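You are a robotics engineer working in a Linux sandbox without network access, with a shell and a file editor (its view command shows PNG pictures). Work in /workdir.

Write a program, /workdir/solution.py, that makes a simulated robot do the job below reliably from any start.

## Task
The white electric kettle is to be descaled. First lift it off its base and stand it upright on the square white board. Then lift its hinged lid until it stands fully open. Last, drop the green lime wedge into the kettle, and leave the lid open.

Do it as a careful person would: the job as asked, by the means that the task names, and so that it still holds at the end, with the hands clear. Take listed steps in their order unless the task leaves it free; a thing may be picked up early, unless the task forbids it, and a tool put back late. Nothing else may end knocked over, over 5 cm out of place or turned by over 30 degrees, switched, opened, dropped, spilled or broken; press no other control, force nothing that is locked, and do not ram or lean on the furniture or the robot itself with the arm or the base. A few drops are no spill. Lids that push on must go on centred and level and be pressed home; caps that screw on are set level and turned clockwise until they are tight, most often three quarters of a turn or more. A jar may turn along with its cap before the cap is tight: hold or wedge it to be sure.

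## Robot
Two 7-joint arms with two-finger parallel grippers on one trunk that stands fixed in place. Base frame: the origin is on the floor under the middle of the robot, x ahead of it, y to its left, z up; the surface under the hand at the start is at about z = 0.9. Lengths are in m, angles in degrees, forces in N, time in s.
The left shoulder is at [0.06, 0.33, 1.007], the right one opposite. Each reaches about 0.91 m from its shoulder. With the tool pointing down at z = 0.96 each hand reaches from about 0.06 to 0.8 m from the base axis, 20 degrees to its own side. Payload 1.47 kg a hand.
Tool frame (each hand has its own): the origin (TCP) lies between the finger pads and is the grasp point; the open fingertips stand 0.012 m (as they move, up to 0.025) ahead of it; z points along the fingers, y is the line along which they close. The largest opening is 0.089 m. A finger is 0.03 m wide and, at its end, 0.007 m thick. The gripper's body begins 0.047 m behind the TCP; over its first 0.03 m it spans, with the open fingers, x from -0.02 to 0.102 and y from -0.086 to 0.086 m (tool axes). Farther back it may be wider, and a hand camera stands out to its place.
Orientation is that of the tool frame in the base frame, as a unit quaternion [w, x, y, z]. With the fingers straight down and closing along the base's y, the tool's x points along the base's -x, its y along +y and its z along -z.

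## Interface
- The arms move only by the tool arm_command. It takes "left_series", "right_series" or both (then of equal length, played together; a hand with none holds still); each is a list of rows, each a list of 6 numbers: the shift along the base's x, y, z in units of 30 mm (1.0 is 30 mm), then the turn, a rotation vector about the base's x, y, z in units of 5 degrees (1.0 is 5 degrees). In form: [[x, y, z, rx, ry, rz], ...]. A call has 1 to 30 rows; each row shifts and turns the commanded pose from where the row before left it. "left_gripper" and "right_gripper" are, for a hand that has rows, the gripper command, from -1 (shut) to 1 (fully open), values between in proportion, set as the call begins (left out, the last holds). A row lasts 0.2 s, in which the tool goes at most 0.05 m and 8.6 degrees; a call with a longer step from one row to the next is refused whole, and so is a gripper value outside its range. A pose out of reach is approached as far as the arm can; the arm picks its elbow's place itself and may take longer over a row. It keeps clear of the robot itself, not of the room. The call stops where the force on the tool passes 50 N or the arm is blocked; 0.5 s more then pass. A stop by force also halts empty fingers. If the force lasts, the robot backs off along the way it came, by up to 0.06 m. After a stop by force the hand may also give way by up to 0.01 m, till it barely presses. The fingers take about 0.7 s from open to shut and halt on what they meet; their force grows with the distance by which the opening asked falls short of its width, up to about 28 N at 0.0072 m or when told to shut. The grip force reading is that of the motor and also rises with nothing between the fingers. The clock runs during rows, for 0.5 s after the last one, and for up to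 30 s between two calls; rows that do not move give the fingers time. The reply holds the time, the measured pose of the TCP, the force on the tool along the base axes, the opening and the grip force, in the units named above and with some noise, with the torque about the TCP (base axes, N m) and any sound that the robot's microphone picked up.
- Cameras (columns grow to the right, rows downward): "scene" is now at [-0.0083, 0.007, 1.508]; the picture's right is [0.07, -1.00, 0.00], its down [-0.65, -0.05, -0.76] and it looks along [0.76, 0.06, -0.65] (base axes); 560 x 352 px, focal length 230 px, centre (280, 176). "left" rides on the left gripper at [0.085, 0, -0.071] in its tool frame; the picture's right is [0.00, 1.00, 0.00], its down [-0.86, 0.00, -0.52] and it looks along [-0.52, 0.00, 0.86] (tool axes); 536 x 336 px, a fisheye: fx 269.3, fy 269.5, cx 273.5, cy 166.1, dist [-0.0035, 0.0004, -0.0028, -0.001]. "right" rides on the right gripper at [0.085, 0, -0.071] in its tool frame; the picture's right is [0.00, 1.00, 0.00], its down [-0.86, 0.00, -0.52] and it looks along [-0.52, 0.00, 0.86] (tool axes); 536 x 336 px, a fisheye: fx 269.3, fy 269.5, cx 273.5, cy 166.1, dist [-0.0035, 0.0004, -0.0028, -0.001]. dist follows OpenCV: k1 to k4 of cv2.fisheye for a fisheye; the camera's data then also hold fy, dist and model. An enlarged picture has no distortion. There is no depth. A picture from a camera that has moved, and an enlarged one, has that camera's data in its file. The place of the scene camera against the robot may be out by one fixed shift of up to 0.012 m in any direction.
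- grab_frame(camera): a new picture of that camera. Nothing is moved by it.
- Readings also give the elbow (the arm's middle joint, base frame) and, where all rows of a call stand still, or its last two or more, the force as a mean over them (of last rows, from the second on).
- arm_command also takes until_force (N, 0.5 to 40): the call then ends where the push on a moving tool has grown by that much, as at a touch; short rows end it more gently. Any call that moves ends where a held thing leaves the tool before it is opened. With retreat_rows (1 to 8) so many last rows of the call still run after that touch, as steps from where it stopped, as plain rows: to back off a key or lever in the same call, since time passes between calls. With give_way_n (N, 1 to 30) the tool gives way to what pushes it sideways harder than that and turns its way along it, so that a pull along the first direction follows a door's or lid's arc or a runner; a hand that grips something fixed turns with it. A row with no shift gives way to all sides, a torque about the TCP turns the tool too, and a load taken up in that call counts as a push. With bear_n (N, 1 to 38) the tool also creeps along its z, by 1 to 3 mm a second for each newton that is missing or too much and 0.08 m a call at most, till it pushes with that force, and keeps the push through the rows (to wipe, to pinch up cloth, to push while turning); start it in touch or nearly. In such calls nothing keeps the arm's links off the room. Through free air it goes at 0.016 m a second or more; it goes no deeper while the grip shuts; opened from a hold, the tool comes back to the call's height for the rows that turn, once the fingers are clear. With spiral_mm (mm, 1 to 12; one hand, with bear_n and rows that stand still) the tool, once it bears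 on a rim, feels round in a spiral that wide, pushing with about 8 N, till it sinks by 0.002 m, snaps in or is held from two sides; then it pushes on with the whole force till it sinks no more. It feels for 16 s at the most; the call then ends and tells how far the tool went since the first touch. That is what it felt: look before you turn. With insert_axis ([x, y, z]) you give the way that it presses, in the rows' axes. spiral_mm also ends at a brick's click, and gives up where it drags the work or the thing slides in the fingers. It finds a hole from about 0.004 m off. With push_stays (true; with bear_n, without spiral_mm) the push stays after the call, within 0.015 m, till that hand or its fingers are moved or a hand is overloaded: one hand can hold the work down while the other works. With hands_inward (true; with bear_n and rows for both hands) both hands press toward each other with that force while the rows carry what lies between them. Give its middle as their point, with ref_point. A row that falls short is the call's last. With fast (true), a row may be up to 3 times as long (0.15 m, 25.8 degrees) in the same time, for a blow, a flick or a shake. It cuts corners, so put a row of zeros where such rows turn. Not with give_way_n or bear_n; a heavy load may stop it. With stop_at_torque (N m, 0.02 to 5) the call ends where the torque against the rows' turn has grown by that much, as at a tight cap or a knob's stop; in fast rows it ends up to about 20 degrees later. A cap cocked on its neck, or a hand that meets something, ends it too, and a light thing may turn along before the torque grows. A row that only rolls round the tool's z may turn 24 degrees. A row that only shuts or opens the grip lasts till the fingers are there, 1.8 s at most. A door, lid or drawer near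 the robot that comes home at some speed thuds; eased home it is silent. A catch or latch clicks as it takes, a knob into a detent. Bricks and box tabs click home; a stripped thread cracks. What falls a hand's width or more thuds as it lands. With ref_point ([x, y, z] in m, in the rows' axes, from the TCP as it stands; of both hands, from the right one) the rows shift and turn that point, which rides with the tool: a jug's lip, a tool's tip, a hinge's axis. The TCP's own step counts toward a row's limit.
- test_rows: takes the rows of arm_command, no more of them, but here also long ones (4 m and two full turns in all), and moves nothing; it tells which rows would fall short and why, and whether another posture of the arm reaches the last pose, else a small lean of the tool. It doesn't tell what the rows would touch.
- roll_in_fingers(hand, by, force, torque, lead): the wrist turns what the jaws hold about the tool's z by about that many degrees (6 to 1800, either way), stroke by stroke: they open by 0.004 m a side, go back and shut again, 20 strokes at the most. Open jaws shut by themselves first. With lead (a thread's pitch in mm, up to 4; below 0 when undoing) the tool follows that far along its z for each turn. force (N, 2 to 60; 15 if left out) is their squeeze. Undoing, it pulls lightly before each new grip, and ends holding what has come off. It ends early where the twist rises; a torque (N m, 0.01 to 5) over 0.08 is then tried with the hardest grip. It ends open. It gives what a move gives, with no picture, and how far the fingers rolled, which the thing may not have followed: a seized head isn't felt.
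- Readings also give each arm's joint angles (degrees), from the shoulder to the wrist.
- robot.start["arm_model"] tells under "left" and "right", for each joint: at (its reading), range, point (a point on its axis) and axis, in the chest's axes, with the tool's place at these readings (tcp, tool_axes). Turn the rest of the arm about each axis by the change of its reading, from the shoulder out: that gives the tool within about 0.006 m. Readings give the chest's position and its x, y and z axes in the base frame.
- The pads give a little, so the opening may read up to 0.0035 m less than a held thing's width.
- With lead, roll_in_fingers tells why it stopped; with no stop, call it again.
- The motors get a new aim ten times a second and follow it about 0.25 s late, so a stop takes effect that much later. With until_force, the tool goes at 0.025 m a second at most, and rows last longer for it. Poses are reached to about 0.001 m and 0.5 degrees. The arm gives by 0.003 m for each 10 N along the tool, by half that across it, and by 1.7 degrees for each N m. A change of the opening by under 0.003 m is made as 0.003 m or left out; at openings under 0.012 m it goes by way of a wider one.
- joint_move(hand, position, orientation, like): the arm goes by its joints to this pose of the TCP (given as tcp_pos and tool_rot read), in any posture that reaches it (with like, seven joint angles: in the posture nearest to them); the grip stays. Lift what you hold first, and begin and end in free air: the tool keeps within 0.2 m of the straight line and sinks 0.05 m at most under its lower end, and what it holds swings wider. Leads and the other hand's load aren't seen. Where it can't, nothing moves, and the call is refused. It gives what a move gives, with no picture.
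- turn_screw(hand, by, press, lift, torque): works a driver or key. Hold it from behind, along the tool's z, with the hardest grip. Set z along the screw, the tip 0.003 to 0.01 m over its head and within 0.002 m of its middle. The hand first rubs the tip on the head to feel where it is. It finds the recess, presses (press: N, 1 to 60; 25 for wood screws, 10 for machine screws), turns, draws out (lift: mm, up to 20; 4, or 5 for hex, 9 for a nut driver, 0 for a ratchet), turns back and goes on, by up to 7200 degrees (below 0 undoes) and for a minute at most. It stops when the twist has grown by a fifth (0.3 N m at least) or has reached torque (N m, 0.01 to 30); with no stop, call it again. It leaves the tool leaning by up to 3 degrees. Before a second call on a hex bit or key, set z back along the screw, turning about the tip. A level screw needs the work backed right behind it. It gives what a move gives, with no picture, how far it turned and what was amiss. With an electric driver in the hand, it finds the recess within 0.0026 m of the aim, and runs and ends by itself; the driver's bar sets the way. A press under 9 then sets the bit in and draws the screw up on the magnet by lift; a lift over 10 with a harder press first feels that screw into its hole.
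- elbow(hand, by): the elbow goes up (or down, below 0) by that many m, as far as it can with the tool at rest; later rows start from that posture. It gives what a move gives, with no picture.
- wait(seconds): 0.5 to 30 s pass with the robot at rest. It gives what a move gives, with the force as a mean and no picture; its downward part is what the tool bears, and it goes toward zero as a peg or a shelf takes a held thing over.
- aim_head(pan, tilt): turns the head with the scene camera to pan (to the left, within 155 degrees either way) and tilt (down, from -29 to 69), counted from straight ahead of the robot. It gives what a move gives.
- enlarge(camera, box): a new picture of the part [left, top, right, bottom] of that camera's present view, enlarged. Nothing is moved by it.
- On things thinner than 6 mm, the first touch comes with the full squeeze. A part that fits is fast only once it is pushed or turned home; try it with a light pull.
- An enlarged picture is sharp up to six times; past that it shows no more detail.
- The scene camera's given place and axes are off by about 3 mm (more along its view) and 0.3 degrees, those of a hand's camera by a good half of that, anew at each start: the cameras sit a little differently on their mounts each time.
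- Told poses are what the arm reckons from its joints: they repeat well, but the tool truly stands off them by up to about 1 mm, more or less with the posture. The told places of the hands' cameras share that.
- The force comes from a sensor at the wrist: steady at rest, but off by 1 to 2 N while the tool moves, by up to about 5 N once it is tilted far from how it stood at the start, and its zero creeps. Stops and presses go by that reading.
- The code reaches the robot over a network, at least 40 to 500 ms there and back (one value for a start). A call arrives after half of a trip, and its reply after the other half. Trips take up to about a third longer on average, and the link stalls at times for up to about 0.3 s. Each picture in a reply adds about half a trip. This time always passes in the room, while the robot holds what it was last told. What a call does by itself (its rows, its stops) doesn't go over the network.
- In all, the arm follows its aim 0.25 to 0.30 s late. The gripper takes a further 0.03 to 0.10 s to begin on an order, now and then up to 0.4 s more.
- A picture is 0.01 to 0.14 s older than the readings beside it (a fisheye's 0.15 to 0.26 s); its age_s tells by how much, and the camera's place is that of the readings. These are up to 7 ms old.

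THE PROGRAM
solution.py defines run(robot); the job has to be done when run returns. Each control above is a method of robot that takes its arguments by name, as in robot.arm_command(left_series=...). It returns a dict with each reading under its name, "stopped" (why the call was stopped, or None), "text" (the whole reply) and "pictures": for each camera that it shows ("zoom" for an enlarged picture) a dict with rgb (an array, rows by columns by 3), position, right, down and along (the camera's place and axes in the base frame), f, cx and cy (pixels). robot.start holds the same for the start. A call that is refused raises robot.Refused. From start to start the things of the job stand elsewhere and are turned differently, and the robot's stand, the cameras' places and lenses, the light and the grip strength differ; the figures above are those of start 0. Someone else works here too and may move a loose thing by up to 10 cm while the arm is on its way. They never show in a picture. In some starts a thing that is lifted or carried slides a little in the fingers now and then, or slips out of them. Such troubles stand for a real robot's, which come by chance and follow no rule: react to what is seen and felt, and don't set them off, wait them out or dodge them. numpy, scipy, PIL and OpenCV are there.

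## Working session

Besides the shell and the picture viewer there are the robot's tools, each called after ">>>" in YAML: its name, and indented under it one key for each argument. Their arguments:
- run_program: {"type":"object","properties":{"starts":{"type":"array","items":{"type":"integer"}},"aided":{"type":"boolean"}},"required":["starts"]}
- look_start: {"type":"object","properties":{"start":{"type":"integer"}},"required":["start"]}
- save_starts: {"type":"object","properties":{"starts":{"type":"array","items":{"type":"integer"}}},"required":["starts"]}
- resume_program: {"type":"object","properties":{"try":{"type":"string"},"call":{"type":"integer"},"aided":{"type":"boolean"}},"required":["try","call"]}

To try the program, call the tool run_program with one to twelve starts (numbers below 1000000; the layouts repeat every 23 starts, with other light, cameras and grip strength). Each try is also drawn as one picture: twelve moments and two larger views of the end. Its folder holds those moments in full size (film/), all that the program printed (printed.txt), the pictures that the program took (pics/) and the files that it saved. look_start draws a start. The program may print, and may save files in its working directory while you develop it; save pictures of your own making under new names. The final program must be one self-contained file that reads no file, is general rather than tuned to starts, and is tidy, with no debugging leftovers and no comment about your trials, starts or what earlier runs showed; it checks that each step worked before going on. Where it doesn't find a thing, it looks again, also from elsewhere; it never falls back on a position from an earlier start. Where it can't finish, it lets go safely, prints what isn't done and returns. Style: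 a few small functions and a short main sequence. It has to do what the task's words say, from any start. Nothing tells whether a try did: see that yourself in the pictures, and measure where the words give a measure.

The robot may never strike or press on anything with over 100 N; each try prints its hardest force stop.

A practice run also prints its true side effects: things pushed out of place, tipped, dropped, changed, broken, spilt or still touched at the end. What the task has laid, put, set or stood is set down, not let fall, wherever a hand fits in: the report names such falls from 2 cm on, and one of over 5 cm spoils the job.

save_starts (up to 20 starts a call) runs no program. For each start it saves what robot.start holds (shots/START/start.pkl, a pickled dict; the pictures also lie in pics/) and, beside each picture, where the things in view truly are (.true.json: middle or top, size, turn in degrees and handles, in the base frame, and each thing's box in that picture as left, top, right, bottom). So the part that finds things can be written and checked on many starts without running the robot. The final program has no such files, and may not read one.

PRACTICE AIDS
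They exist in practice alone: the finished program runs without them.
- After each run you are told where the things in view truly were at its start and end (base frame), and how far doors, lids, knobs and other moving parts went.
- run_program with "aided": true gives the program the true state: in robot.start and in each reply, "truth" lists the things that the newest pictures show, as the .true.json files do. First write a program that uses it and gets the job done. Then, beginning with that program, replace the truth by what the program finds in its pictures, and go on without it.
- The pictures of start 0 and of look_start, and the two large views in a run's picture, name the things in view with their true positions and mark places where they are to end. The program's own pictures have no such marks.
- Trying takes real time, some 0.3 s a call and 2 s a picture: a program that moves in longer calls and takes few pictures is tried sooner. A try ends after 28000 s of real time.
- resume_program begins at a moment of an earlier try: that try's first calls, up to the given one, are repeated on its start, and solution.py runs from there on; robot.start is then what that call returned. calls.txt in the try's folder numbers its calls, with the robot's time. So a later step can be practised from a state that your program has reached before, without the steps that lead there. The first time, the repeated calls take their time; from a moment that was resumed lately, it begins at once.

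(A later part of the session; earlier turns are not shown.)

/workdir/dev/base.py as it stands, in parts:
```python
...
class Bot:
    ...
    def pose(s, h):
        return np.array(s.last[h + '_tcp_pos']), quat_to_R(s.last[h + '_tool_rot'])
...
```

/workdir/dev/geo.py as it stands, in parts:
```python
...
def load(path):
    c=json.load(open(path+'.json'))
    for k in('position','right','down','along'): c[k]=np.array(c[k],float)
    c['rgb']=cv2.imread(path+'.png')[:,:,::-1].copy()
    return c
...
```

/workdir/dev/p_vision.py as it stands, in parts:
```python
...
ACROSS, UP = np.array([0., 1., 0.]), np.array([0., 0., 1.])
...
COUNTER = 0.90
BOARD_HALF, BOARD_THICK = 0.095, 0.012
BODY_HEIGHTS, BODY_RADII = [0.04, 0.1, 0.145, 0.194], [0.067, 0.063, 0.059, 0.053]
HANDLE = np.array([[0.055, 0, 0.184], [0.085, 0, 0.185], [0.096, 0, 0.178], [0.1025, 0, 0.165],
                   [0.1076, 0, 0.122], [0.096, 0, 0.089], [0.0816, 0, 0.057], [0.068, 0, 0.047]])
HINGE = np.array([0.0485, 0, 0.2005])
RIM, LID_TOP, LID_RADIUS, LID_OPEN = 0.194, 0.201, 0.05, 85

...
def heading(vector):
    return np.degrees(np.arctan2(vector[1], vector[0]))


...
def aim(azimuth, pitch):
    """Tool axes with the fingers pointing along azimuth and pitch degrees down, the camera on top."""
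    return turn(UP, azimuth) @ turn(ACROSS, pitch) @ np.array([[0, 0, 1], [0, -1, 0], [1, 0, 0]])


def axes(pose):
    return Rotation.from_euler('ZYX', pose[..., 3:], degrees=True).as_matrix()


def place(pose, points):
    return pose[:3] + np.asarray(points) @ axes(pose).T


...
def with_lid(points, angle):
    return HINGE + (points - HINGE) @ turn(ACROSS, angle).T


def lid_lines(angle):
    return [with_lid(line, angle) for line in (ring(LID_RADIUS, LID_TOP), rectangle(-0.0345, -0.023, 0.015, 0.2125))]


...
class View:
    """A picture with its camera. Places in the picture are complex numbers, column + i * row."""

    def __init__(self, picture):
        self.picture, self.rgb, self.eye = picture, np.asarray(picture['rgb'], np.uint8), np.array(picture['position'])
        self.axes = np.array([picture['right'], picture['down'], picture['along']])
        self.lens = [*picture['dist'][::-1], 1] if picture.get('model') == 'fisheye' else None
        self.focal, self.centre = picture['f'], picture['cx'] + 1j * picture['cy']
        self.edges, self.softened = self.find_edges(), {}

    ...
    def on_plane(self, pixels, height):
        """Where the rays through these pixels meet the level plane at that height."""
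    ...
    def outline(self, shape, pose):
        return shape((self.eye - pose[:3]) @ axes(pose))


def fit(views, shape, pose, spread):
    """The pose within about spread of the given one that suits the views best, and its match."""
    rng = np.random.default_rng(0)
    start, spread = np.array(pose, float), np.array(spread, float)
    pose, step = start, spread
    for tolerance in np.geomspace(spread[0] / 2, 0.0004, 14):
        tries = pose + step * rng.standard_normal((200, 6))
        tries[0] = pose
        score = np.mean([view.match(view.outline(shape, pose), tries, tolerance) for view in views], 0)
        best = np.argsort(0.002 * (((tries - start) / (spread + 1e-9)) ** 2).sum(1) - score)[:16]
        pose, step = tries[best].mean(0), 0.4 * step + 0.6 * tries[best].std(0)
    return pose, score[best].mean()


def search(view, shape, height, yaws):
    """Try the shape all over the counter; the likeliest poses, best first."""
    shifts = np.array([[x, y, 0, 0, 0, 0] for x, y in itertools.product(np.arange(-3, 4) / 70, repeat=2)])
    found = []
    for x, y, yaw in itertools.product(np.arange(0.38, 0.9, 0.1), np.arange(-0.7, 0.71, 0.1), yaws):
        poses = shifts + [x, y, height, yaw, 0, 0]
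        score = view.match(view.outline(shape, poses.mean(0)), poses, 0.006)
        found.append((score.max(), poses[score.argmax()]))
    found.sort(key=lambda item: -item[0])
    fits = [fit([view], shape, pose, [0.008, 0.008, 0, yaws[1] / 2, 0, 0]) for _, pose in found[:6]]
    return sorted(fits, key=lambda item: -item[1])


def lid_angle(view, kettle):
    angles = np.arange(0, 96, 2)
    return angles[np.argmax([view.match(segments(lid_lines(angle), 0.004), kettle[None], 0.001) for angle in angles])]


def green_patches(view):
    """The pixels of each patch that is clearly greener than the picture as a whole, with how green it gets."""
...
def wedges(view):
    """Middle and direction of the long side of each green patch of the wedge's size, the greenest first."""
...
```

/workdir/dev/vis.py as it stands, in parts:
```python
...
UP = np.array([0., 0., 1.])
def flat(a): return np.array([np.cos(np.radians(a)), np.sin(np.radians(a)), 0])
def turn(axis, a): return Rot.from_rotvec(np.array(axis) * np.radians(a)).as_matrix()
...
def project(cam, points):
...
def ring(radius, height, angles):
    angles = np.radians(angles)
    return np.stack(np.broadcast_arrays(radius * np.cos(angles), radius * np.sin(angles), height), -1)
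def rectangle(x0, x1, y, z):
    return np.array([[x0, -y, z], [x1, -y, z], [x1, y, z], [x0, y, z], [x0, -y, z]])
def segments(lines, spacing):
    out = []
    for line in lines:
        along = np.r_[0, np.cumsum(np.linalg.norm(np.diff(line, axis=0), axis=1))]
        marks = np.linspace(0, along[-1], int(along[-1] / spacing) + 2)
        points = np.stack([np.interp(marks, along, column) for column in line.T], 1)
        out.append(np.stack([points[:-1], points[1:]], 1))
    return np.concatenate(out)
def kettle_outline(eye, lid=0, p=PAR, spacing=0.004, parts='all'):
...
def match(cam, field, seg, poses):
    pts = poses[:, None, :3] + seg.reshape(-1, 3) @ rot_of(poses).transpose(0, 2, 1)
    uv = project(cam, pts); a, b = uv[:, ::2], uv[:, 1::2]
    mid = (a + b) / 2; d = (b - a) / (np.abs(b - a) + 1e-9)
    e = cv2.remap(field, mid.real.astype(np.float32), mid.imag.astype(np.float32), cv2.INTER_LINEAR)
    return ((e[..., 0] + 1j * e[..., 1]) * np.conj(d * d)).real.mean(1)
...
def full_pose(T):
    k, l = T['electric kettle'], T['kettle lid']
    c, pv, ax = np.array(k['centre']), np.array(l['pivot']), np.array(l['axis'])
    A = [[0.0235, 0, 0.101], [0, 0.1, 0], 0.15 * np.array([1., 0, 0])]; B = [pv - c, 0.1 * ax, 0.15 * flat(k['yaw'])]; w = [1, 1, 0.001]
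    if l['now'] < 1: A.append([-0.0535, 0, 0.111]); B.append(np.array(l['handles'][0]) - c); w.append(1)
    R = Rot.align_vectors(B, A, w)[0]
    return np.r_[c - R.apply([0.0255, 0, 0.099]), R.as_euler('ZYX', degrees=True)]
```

```bash
cd /workdir; python3 - <<'E'
s=open('dev/p_vision.py').read()
s=s.replace("BODY_HEIGHTS, BODY_RADII = [0.04, 0.1, 0.145, 0.194], [0.067, 0.063, 0.059, 0.053]","BODY_HEIGHTS, BODY_RADII = [0.04, 0.1, 0.145, 0.193], [0.067, 0.063, 0.059, 0.0525]")
s=s.replace("HINGE = np.array([0.0485, 0, 0.2005])\nRIM, LID_TOP, LID_RADIUS, LID_OPEN = 0.194, 0.201, 0.05, 85",
"""HINGE = np.array([0.049, 0, 0.2005])
RIM, LID_TOP, LID_OPEN = 0.193, 0.2005, 85
LEFT_SHOULDER = np.array([0.06, 0.33, COUNTER])
TRIES = 5


class Setback(Exception):
    \"\"\"A step went wrong, or what it needs was not seen.\"\"\"


def need(condition, trouble):
    if not condition:
        raise Setback(trouble)""")
s=s.replace("""    return [with_lid(line, angle) for line in (ring(LID_RADIUS, LID_TOP), rectangle(-0.0345, -0.023, 0.015, 0.2125))]""",
"""    top, skirt, tab = ring(0.05, LID_TOP), ring(0.0525, 0.1915), rectangle(-0.0345, -0.023, 0.015, 0.2125)
    return [with_lid(line, angle) for line in ([top, skirt, tab] if angle else [top, tab])]""")
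s=s.replace('''def search(view, shape, height, yaws):
    """Try the shape all over the counter; the likeliest poses, best first."""''','''def search(view, shape, height, yaws, xs=np.arange(0.38, 0.9, 0.1), ys=np.arange(-0.7, 0.71, 0.1)):
    """Try the shape in each square decimetre of the counter; the likeliest poses with their matches, best first."""''')
s=s.replace("itertools.product(np.arange(0.38, 0.9, 0.1), np.arange(-0.7, 0.71, 0.1), yaws)","itertools.product(xs, ys, yaws)")
s=s.replace('''def lid_angle(view, kettle):
    angles = np.arange(0, 96, 2)
    return angles[np.argmax([view.match(segments(lid_lines(angle), 0.004), kettle[None], 0.001) for angle in angles])]
''','''def lid_angle(view, kettle):
    """The open mouth looks like a shut lid, so the lid counts as shut only where it is seen at no raised angle."""
    angles = np.arange(8, 96)
    scores = [view.match(segments(lid_lines(angle), 0.004), kettle[None], 0.001)[0] for angle in angles]
    return angles[np.argmax(scores)] if max(scores) > 0.22 else 0
''')
s=s.replace('''    def __init__(self, picture):
        self.picture, self.rgb, self.eye = picture, np.asarray(picture['rgb'], np.uint8), np.array(picture['position'])''','''    def __init__(self, reply, camera):
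        picture = reply['pictures'][camera]
        self.camera, self.rgb, self.eye = camera, np.asarray(picture['rgb'], np.uint8), np.array(picture['position'])''')
open('dev/p_vision.py','w').write(s)
E
cat > dev/p_motion.py <<'E'


def board_near(view, spot, reach=0.1):
    """The board's pose and match, looked for round a spot."""
    around = np.arange(-reach, reach + 0.01, 0.1)
    return search(view, board_outline, COUNTER + BOARD_THICK, range(0, 90, 10), spot[0] + around, spot[1] + around)[0]


def is_on_board(view, kettle):
    board, score = board_near(view, kettle, 0)
    offset = (kettle[:3] - board[:3]) @ axes(board)
    return score > 0.35 and np.abs(offset[:2]).max() < BOARD_HALF - 0.068 and np.hypot(*kettle[4:]) < 5


def is_lime_in(view, kettle):
    floors = [view.on_plane(pixels, kettle[2] + 0.02) - kettle[:3] for pixels, _ in green_patches(view)]
    return any(np.hypot(points[:, 0], points[:, 1]).max() < 0.085 for points in floors)


def overviews(robot):
    """The counter as the head sees it, turned various ways, and then as the hands see it."""
    for camera, pan in (('scene', 0), ('scene', -25), ('scene', 25), ('left', 0), ('right', 0)):
        robot.aim_head(pan=pan, tilt=38)
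        robot.wait(seconds=0.5)
        yield View(robot.grab_frame(camera=camera), camera)


def enlarged(robot, view, point, half):
    """A close picture of what lies within about half (m) of a point."""
    middle = view.project(point)
    size = half * view.focal / ((point - view.eye) @ view.axes[2]) * np.array([-1.5, -1, 1.5, 1])
    box = np.clip([middle.real, middle.imag] * 2 + size, 0, view.rgb.shape[1::-1] * 2)
    return View(robot.enlarge(camera=view.camera, box=[int(edge) for edge in box]), 'zoom')


def find_kettle(robot):
    """The kettle's pose, its lid's angle and whether it stands on the board."""
    for view in overviews(robot):
        guesses = search(view, kettle_outline, COUNTER + 0.014, range(0, 360, 30))
        if guesses[0][1] < 0.25:
            continue
        close = enlarged(robot, view, guesses[0][0][:3] + 0.12 * UP, 0.19)
        fits = [fit([close], kettle_outline, pose, [0.015, 0.015, 0.005, 10, 2, 2]) for pose, _ in guesses]
        kettle, score = max(fits, key=lambda item: item[1])
        if score > 0.35:
            return kettle, lid_angle(close, kettle), is_on_board(close, kettle)
    raise Setback('no upright kettle was seen')


def find_board(robot):
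    for view in overviews(robot):
        board, score = search(view, board_outline, COUNTER + BOARD_THICK, range(0, 90, 10))[0]
        if score > 0.48:
            return board
    raise Setback('the board was not seen')


def find_lime(robot):
    for view in overviews(robot):
        for middle, _ in wedges(view):
            return middle
    raise Setback('the lime wedge was not seen')


# ---------------------------------------------------------------- moving

class Arm:
    """One arm with its latest readings, and the pose and posture in which it waits clear of the work."""

    def __init__(self, robot, side, *rest):
        self.robot, self.side, self.rest, self.opening = robot, side, rest, 0.089
        self.read(robot.start)

    def read(self, reply):
        self.pos, self.force = np.array(reply[self.side + '_tcp_pos']), np.array(reply[self.side + '_force'])
        self.rot = Rotation.from_quat(np.roll(reply[self.side + '_tool_rot'], -1)).as_matrix()
        self.width, self.stopped = reply[self.side + '_width'], reply.get('stopped')

    def follow(self, path, opening=None, **options):
        """Take the tool through the (position, axes) pairs; tell whether it got to the last."""
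        rows = [[*(b[0] - a[0]) / 0.03, *Rotation.from_matrix(b[1] @ a[1].T).as_rotvec(degrees=True) / 5]
                for a, b in zip([(self.pos, self.rot)] + path, path)]
        if opening is not None:
            self.opening, options[self.side + '_gripper'] = opening, min(1, 2 * opening / 0.089 - 1)
        for first in range(0, len(rows), 30):
            options[self.side + '_series'] = np.array(rows[first:first + 30]).tolist()
            self.read(self.robot.arm_command(**options))
            if self.stopped:
                return False
        askew = Rotation.from_matrix(path[-1][1] @ self.rot.T).magnitude()
        return np.linalg.norm(path[-1][0] - self.pos) < 0.006 and askew < np.radians(4)

    def move(self, pos, rot=None, step=0.03, **options):
        """Go straight, by step (m) a row, turning evenly on the way."""
        swing = Rotation.from_matrix((self.rot if rot is None else rot) @ self.rot.T).as_rotvec(degrees=True)
        count = int(max(np.linalg.norm(pos - self.pos) / step, np.linalg.norm(swing) / min(7, 300 * step))) + 1
        shares = np.arange(1, count + 1) / count
        return self.follow([(self.pos + (pos - self.pos) * share, turn(swing, share) @ self.rot) for share in shares], **options)

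    def go(self, pos, rot=None, **options):
        need(self.move(pos, rot, **options), f'the {self.side} hand did not get where it was sent')

    def grip(self, opening):
        self.follow([(self.pos, self.rot)] * 5, opening)

    def settle(self):
        self.read(self.robot.wait(seconds=0.5))

    def look(self):
        self.settle()
        return View(self.robot.grab_frame(camera=self.side), self.side)

    def back_off(self):
        """Free the fingers of what is between them and draw them out lengthwise."""
        if self.opening == 0:
            self.grip(max(self.width, 0.012) + 0.022)
        self.move(self.pos - 0.1 * self.rot[:, 2], step=0.015)

    def let_go(self):
        """Set down whatever is held, and back off."""
        self.settle()
        if self.opening == 0 and self.width > 0.008:
            self.move(np.r_[self.pos[:2], COUNTER], step=0.005, until_force=6)
        self.back_off()

    def park(self):
        pos, rot, posture = self.rest
        if np.linalg.norm(self.pos - pos) > 0.01:
            self.move(np.r_[self.pos[:2], max(self.pos[2], 1.06)])
            self.move(pos, step=0.04)
            quaternion = np.roll(Rotation.from_matrix(rot).as_quat(), 1)
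            self.read(self.robot.joint_move(hand=self.side, position=pos.tolist(), orientation=quaternion.tolist(), like=posture))
            self.grip(0.089)


# ---------------------------------------------------------------- the kettle onto the board

def refind_kettle(view, kettle, spread, lid=0):
    kettle, score = fit([view], lambda eye: kettle_outline(eye, lid), kettle, spread)
    need(score > 0.3, 'the kettle is not where it was seen')
    return kettle


def handle_grip(kettle):
    """From the side, one finger through the handle, the pads along its slanting bar."""
    return place(kettle, [0.1056, 0, 0.143]), axes(kettle) @ turn(ACROSS, -4) @ aim(93, 35)


def lift_kettle(hand, kettle):
    """Take the kettle by its handle and lift it clear. Gives its pose and the force reading of the empty hand."""
    pos, rot = handle_grip(kettle)
    hand.go(pos - 0.22 * rot[:, 2] - 0.04 * ACROSS, turn(UP, 17) @ rot)
    for distance, spread in ((0.12, 0.012), (0.06, 0.005)):
        kettle = refind_kettle(hand.look(), kettle, [spread, spread, 0.004, 400 * spread, 1.5, 1.5])
        pos, rot = handle_grip(kettle)
        hand.go(pos - distance * rot[:, 2], rot, opening=0.048)
    refind_kettle(hand.look(), kettle, [0.003, 0.003, 0.002, 2, 1, 1])
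    empty = hand.force[2]
    hand.go(pos, rot, step=0.01, until_force=6)
    hand.grip(0)
    need(0.018 < hand.width < 0.03, 'the handle was missed')
    bar = hand.width
    hand.go(pos + 0.04 * UP, turn(UP, kettle[3]) @ turn(ACROSS, -4.5) @ aim(93, 35), step=0.006)
    need(hand.force[2] < empty - 6, 'the kettle did not come up')
    sag = np.clip((hand.width - bar) * 1400, 0, 12)
    hand.go(hand.pos, turn(flat(kettle[3] + 90), sag) @ hand.rot, step=0.006)
    return np.r_[kettle[:3] + 0.04 * UP, kettle[3], 0, 0], empty


def carry(hand, kettle, spot, yaw):
    """Move the held kettle from its pose to upright with its foot at the spot; gives the new pose."""
    goal = np.r_[spot, yaw, 0, 0]
    change = axes(goal) @ axes(kettle).T
    hand.go(spot + change @ (hand.pos - kettle[:3]), change @ hand.rot, step=0.015)
    need(hand.width > 0.015, 'the kettle slipped out')
    return goal


def move_kettle(robot, left, right, kettle):
    """Draw the kettle forward from between its neighbours, bring it low over the board and set it down."""
    board = find_board(robot)
    kettle, empty = lift_kettle(right, kettle)
    kettle = carry(right, kettle, [min(kettle[0], board[0] + 0.04), kettle[1] + 0.015, kettle[2]], kettle[3])
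    for _ in range(TRIES):
        view = left.look()
        kettle = refind_kettle(view, kettle, [0.012, 0.012, 0.008, 5, 4, 4])
        board, score = board_near(view, board)
        need(score > 0.35, 'the board is not where it was seen')
        if np.linalg.norm(kettle[:2] - board[:2]) < 0.012 and np.hypot(*kettle[4:]) < 4:
            break
        kettle = carry(right, kettle, np.r_[kettle[:2], board[2] + 0.022], kettle[3])
        kettle = carry(right, kettle, board[:3] + 0.018 * UP, -85)
    right.move(right.pos - 0.05 * UP, step=0.003, until_force=8)
    for _ in range(8):
        right.settle()
        if right.force[2] > empty - 3:
            break
        right.move(right.pos - 0.002 * UP)
    need(right.force[2] > empty - 3, 'the board did not take the weight')
    right.back_off()


# ---------------------------------------------------------------- the lid

def tab_grip(kettle, angle, above=0):
    """Square to the lid as it stands at that angle, the fingers astride its tab."""
    pos = with_lid(np.array([-0.0285, 0, LID_TOP + 0.0315 + above]), angle)
    return place(kettle, pos), axes(kettle) @ turn(ACROSS, angle) @ aim(90, 90)


def open_lid(hand, kettle, angle):
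    """Pinch the tab and lead it round the hinge, yielding to any side force, until the lid meets its stop."""
    pos, rot = tab_grip(kettle, angle, 0.055)
    hand.go(np.r_[hand.pos[:2], max(hand.pos[2], pos[2])])
    hand.go(pos, rot, opening=0.032)
    kettle = refind_kettle(hand.look(), kettle, [0.01, 0.01, 0.004, 4, 0.5, 0.5], angle)
    hand.go(*tab_grip(kettle, angle, 0.015))
    hand.move(*tab_grip(kettle, angle, 0 if angle else -0.012), step=0.003, until_force=3)
    hand.move(hand.pos - 0.0015 * hand.rot[:, 2])
    hand.grip(0)
    need(0.008 < hand.width < 0.016, 'the tab was missed')
    hand.settle()
    start, rot, rest = hand.pos, hand.rot, hand.force
    spoke, axis = tab_grip(kettle, angle)[0] - place(kettle, HINGE), axes(kettle)[:, 1]
    pivot = start - spoke
    stages = [0] + [stage - angle for stage in (15, 30, 45, 60, 75, LID_OPEN - 2, LID_OPEN + 2) if stage > angle]
    for first, last in zip(stages, stages[1:]):
        hand.follow([(pivot + turn(axis, part) @ spoke, turn(axis, part) @ rot) for part in np.linspace(first, last, 6)[1:]])
        if hand.stopped or hand.width < 0.008:
            break
        pivot = pivot + 0.00012 * (hand.force - rest)
    hand.back_off()


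# ---------------------------------------------------------------- the lime

def over(spot):
    """The left hand's pose with its camera looking straight down at the spot."""
    azimuth = heading(spot - LEFT_SHOULDER)
    return spot - 0.08 * flat(azimuth) + 0.16 * UP, aim(azimuth, 60)


def wedge_near(view, spot, reach):
    found = [wedge for wedge in wedges(view) if np.linalg.norm(wedge[0] - spot) < reach]
    need(found, 'the lime wedge is not where it was seen')
    return found[0]


def pick_lime(robot, hand):
    """Pinch the wedge across its width from above, leaning outward only where the arm's reach calls for it."""
    spot = find_lime(robot)
    hand.go(*over(spot))
    spot, along = wedge_near(hand.look(), spot, 0.15)
    azimuth = heading(spot - LEFT_SHOULDER)
    lean = np.clip((np.linalg.norm(spot - LEFT_SHOULDER) - 0.65) / 0.0045, 0, 35)
    rot = turn(flat(azimuth - 90), lean) @ aim(azimuth + (along - azimuth + 15) % 180 - 15, 90)
    hand.go(*over(spot))
    hand.go(spot + 0.011 * UP - 0.055 * rot[:, 2], rot, opening=0.046)
    spot, lies = wedge_near(hand.look(), spot, 0.012)
    need(abs(flat(lies) @ flat(along)) > 0.96, 'the lime wedge has turned')
    hand.go(spot + 0.011 * UP - 0.04 * rot[:, 2], rot)
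    hand.move(spot + 0.011 * UP + 0.002 * rot[:, 2], step=0.003, until_force=2.5)
    hand.move(hand.pos + 0.002 * UP)
    hand.grip(0)
    hand.go(hand.pos - 0.04 * rot[:, 2], step=0.015)
    hand.go(*over(spot), step=0.025)
    need(hand.width > 0.01, 'the lime wedge was missed')


def mouth_pose(kettle, back):
    """Slanting in from the spout's side, so that the camera clears the lid and looks down into the kettle."""
    rot = turn(UP, kettle[3]) @ aim(0, 42)
    return place(kettle, [-0.016, 0, 0.222]) - back * rot[:, 2], rot


def drop_lime(robot, hand, kettle):
    """Let the wedge fall from just over the mouth; tell whether it is then seen inside."""
    pick_lime(robot, hand)
    pos, rot = mouth_pose(kettle, 0.08)
    hand.go(pos - 0.1 * flat(kettle[3]), rot, step=0.025)
    hand.go(pos, rot, step=0.025)
    kettle = refind_kettle(hand.look(), kettle, [0.01, 0.01, 0.004, 4, 0.5, 0.5], LID_OPEN)
    hand.go(*mouth_pose(kettle, 0), step=0.01, until_force=5)
    hand.grip(0.055)
    inside = is_lime_in(hand.look(), kettle)
    hand.back_off()
    return inside


# ---------------------------------------------------------------- the job

def run(robot):
    """Look at how things stand, do the first step that is still open, and look again until none is."""
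    left = Arm(robot, 'left', np.array([0.30, 0.32, 1.28]), aim(-65, 18), [-34, -44, -16, 128, 62, 112, -92])
    right = Arm(robot, 'right', np.array([0.35, -0.48, 1.24]), aim(-10, 45), [-25, -40, 0, 130, 0, 50, 0])
    done = {'kettle on the board': False, 'lid fully open': False, 'lime wedge in the kettle': False}
    placed, opened, dropped = done
    for round_left in range(2 * TRIES, -1, -1):
        try:
            left.park()
            right.park()
            kettle, lid, done[placed] = find_kettle(robot)
            done[opened] = lid > LID_OPEN - 6
            if all(done.values()) or not round_left:
                break
            if not done[placed]:
                move_kettle(robot, left, right, kettle)
            elif not done[opened]:
                open_lid(right, kettle, lid)
            else:
                done[dropped] = drop_lime(robot, left, kettle)
        except (Setback, robot.Refused) as trouble:
            print('Setback:', trouble)
            for hand in (left, right):
                if np.linalg.norm(hand.pos - hand.rest[0]) > 0.01:
                    hand.let_go()
    missing = [step for step in done if not done[step]]
    print('Not done: ' + ', '.join(missing) if missing else 'Done.')
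E
cat > dev/p_dev.py <<'E'


# ================= DEV LOGGING (not in the final program)
import pickle, sys
np.set_printoptions(precision=4, suppress=True, linewidth=220)
_LOG, _MEM, _DATA = [], {}, []
def _log(*a): _LOG.append(' '.join(str(x) for x in a))
def _note(L):
    T = L.get('truth', []); T = T if isinstance(T, list) else T['things']
    for t in T:
        if t['name'] in _MEM and t['name'] in ('lime wedge', 'pineapple board', 'electric kettle') and np.linalg.norm(np.array(t['centre']) - _MEM[t['name']]['centre']) > 0.002:
            _log('   TRUE', t['name'], _MEM[t['name']]['centre'], '->', t['centre'], t['yaw'], t['tilt'])
        if t['name'] == 'kettle lid' and abs(t['now'] - _MEM.get('kettle lid', t)['now']) > 1: _log('   TRUE lid', t['now'])
        _MEM[t['name']] = t
def _true():
    if 'kettle lid' not in _MEM or 'electric kettle' not in _MEM: return np.zeros(6)
    k, l = _MEM['electric kettle'], _MEM['kettle lid']
    c, pv, ax = np.array(k['centre']), np.array(l['pivot']), np.array(l['axis'])
    A = [[0.0235, 0, 0.101], [0, 0.1, 0]]; B = [pv - c, 0.1 * ax]
    if l['now'] < 1: A.append([-0.0535, 0, 0.111]); B.append(np.array(l['handles'][0]) - c)
    R = Rotation.align_vectors(B, A)[0]
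    return np.r_[c - R.apply([0.0255, 0, 0.099]), R.as_euler('ZYX', degrees=True)]
def _err(p):
    e = (p - _true()) * [1e3, 1e3, 1e3, 1, 1, 1]; e[3] = (e[3] + 180) % 360 - 180
    return e.round(1) if _MEM else ''
_vi = View.__init__
def _v(self, reply, camera):
    _vi(self, reply, camera); _note(reply); f = sys._getframe(2)
    _DATA.append((f.f_code.co_name, camera, reply['pictures'][camera], dict(_MEM))); _log('  pic', len(_DATA) - 1, camera, f.f_code.co_name)
View.__init__ = _v
_rd = Arm.read
def _r(s, L):
    _rd(s, L); h = s.side; f = sys._getframe(1); names = []
    while f and f.f_code.co_name != '_job' and len(names) < 5: names.append(f.f_code.co_name); f = f.f_back
    names = [n for n in names if n not in ('follow', 'run', 'go')][:3]
    if names[0] != 'settle' or names[1] != 'look':
        _log(h[0], L['time_s'], '<'.join(names), s.pos, 'F', s.force, 'w', s.width, L[h + '_finger_force'], 'q', np.round(L[h + '_joint angles']).astype(int), (s.stopped or '')[:110], [l[:120] for l in L['text'].split('\n') if 'reach' in l or 'heard' in l] or '')
Arm.read = _r
_ft = fit
def fit(views, shape, pose, spread):
    r = _ft(views, shape, pose, spread); n = sys._getframe(1).f_code.co_name
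    if n == 'refind_kettle': _log('   fit', r[0], round(r[1], 2), 'step', ((r[0] - pose) * [1e3, 1e3, 1e3, 1, 1, 1]).round(1), 'err', _err(r[0]))
    if sys._getframe(2).f_code.co_name == 'find_kettle' and n == '<listcomp>' or n == 'find_kettle': _log('   zoomfit', r[0], round(r[1], 2))
    return r
def _wrap(name):
    f = globals()[name]
    def g(*a, **k):
        r = f(*a, **k); _log('  ', name, r, _err(r[0]) if name == 'find_kettle' else ''); return r
    globals()[name] = g
for _n in ('find_kettle', 'find_board', 'find_lime', 'board_near', 'wedge_near', 'is_lime_in'): _wrap(_n)
_pr = print
def print(*a): _pr(*a); _log('PRINT', *a)
_job = run
def run(robot):
    _note(robot.start)
    try: _job(robot)
    finally:
        open('log.txt', 'w').write('\n'.join(_LOG) + '\n'); pickle.dump(_DATA, open('data.pkl', 'wb'))
E
cat > dev/build.sh <<'E'
#!/bin/sh
cd /workdir
if [ "$1" = final ]; then cat dev/p_vision.py dev/p_motion.py > solution.py; else cat dev/p_vision.py dev/p_motion.py dev/p_dev.py $2 > solution.py; fi
python3 -c "import solution" && wc -l solution.py
E
chmod +x dev/build.sh; dev/build.sh dev
cat > dev/t10.py <<'E'
import pickle,sys,glob,time; sys.path.insert(0,'.')
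exec(open('dev/p_vision.py').read()+open('dev/p_motion.py').read())
sys.path.insert(0,'dev')
from vis import full_pose
np.set_printoptions(precision=1,suppress=True,linewidth=200)
A=np.array([8,15,20,30,40,50,60,66,72,76,79,82,85,88,91,94]); print(A)
for f in sorted(glob.glob('runs/00[78]*/data.pkl')):
    for t,c,T in pickle.load(open(f,'rb')):
        if t in('lidzoom','kzoom'):
            tp=full_pose(T); v=View({'pictures':{'z':c}},'z'); sp=[0.015, 0.015, 0.005, 10, 2, 2]
            p,s=fit([v],kettle_outline,tp,sp); w=max(fit([v],kettle_outline,tp+[0,0,0,a,0,0],sp)[1] for a in (60,120,240))
            print('%8s'%t,round(s,2),round(w,2),lid_angle(v,p),is_on_board(v,p),round(board_near(v,p,0)[1],2),np.array([100*v.match(segments(lid_lines(a),0.004),p[None],0.001)[0] for a in A]).astype(int))
E
python3 dev/t10.py
```

```text
609 solution.py
[ 8 15 20 30 40 50 60 66 72 76 79 82 85 88 91 94]
   kzoom 0.54 0.42 0 False 0.21 [18  4  3  4  3  3  3  2  1  1  1  1  0  1  1  1]
 lidzoom 0.54 0.44 84 False 0.32 [ 7  1  0 -2 -6 -4  3  4 16 18 20 14 21  9 12  7]
   kzoom 0.54 0.4 0 False 0.21 [18  4  3  4  3  3  3  2  1  0  0  0  0  0  1  2]
 lidzoom 0.51 0.42 83 False 0.36 [ 5  2  2  0  0 -1  2  3 11 17 14 19 13 11 12  8]
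   kzoom 0.53 0.38 0 False 0.21 [12  8  4  5  3  2  2  1  0  1  0  0  0  0  0  1]
 lidzoom 0.52 0.42 83 False 0.28 [ 6  6  4 -3  0  0  3 13 13 10 15 19  8  6  0  1]
   kzoom 0.58 0.44 0 False 0.22 [20  6  6  7  5  4  4  3  2  1  1  1  1  1  1  2]
 lidzoom 0.56 0.48 83 False 0.3 [ 6  3  1 -3 -7 -2  1  4 11 21 18 22 15  9 10  4]
   kzoom 0.53 0.4 0 False 0.23 [15  2  1  3  2  1  1  1  0  0  0  0  0  0  0  1]
 lidzoom 0.52 0.42 83 False 0.34 [ 7  4  0  2  4  0  3  6 16 13 13 16  8  6  2  0]
   kzoom 0.53 0.38 0 False 0.22 [15  4  3  5  4  3  3  3  1  1  2  0  1  1  1  3]
 lidzoom 0.51 0.4 83 False 0.26 [ 6  5  4  0  0 -1  2  7 14 16 11 20  4  7  5  6]
   kzoom 0.51 0.37 0 False 0.18 [18  5  3  5  3  3  4  3  2  1  1  1  1  0  1  1]
 lidzoom 0.47 0.4 83 False 0.31 [ 9  0  0  0  3  7 10 12  9 10 12 23  3  3 -3 -4]
```

```bash
cd /workdir; python3 - <<'E'
s=open('dev/p_vision.py').read()
s=s.replace('''def fit(views, shape, pose, spread):
    """The pose within about spread of the given one that suits the views best, and its match."""''','''def fit(view, shape, pose, spread):
    """The pose within about spread of the given one that suits the view best, and its match."""''')
s=s.replace("score = np.mean([view.match(view.outline(shape, pose), tries, tolerance) for view in views], 0)","score = view.match(view.outline(shape, pose), tries, tolerance)")
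s=s.replace("the likeliest poses with their matches, best first.","the likeliest pose and its match.")
s=s.replace("fits = [fit([view], shape,","fits = [fit(view, shape,").replace("    return sorted(fits, key=lambda item: -item[1])","    return max(fits, key=lambda item: item[1])")
s=s.replace("np.arange(8, 96)","np.arange(15, 96)").replace("max(scores) > 0.22","max(scores) > 0.16")
open('dev/p_vision.py','w').write(s)
s=open('dev/p_motion.py').read()
s=s.replace("spot[1] + around)[0]","spot[1] + around)").replace("range(0, 90, 10))[0]","range(0, 90, 10))").replace("fit([view], lambda","fit(view, lambda")
i=s.index("        guesses = search(");j=s.index("        if score > 0.35:\n            return kettle")
s=s[:i]+'''        kettle, score = search(view, kettle_outline, COUNTER + 0.014, range(0, 360, 30))
        if score < 0.25:
            continue
        close = enlarged(robot, view, kettle[:3] + 0.1 * UP, 0.21)
        kettle, _ = search(close, kettle_outline, kettle[2], range(0, 360, 15), kettle[:1], kettle[1:2])
        kettle, score = fit(close, kettle_outline, kettle, [0.012, 0.012, 0.005, 5, 2, 2])
'''+s[j:]
open('dev/p_motion.py','w').write(s)
E
dev/build.sh dev
```

```text
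609 solution.py
```

>>> run_program:
  starts: [7]
  aided: true

```text
start 7: the program ran to its end; ended at 417 s after 242 calls; force stops 0; side effects: none; picture: runs/009_start7/film.png
truly, at the start (base frame, m): electric kettle middle [0.804, -0.318, 1.017], turned -117.0 degrees; pineapple board middle [0.43, -0.03, 0.906], turned -90.0 degrees; kettle lid middle [0.815, -0.299, 1.116], turned to -0.0 degrees (shut 0.0, open 85.0); lime wedge middle [0.688, 0.155, 0.911], turned 26.0 degrees; urn spigot middle [0.585, 0.006, 1.08], turned to 0.0 degrees (shut 0.0, open 60.0); urn lid middle [0.715, -0.095, 1.285], turned -128.0 degrees
truly, at the end (base frame, m): electric kettle middle [0.433, -0.055, 1.011], turned -83.0 degrees; pineapple board middle [0.43, -0.03, 0.906], turned -90.0 degrees; kettle lid middle [0.43, -0.031, 1.116], turned to 7.8 degrees (shut 0.0, open 85.0); lime wedge middle [0.438, -0.033, 0.927], turned -66.0 degrees; blender lid middle [0.753, -0.496, 1.267], turned -98.0 degrees; blender dial middle [0.671, -0.457, 0.974], turned to 0.0 degrees (shut 0.0, open 90.0); blender jar middle [0.749, -0.52, 1.139], turned -98.0 degrees; blender rotor middle [0.753, -0.496, 1.052], turned to 0.0 degrees (shut 0.0, open 360.0)
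truly, parts that move: kettle lid turns from 0 (shut) to 85 (open) degrees: -0 at the start, -0 to 85 on the way, 7.8 at the end; urn spigot turns from 0 (shut) to 60 (open) degrees: 0 at the start, 0 to 0 on the way, 0 at the end; blender dial turns from 0 (shut) to 90 (open) degrees: 0 at the start, 0 to 0 on the way, 0 at the end; blender rotor turns from 0 (shut) to 360 (open) degrees: 0 at the start, 0 to 0 on the way, 0 at the end; kettle switch turns from 0 (shut) to 14 (open) degrees: 0 at the start, 0 to 0 on the way, 0 at the end; urn switch turns from -12 (shut) to 12 (open) degrees: -12 at the start, -12 to -12 on the way, -12 at the end
Setback: the kettle is not where it was seen
Setback: the tab was missed
Setback: the tab was missed
Setback: the tab was missed
Setback: the tab was missed
Setback: the tab was missed
Setback: the tab was missed
Setback: the tab was missed
Not done: lid fully open, lime wedge in the kettle
```

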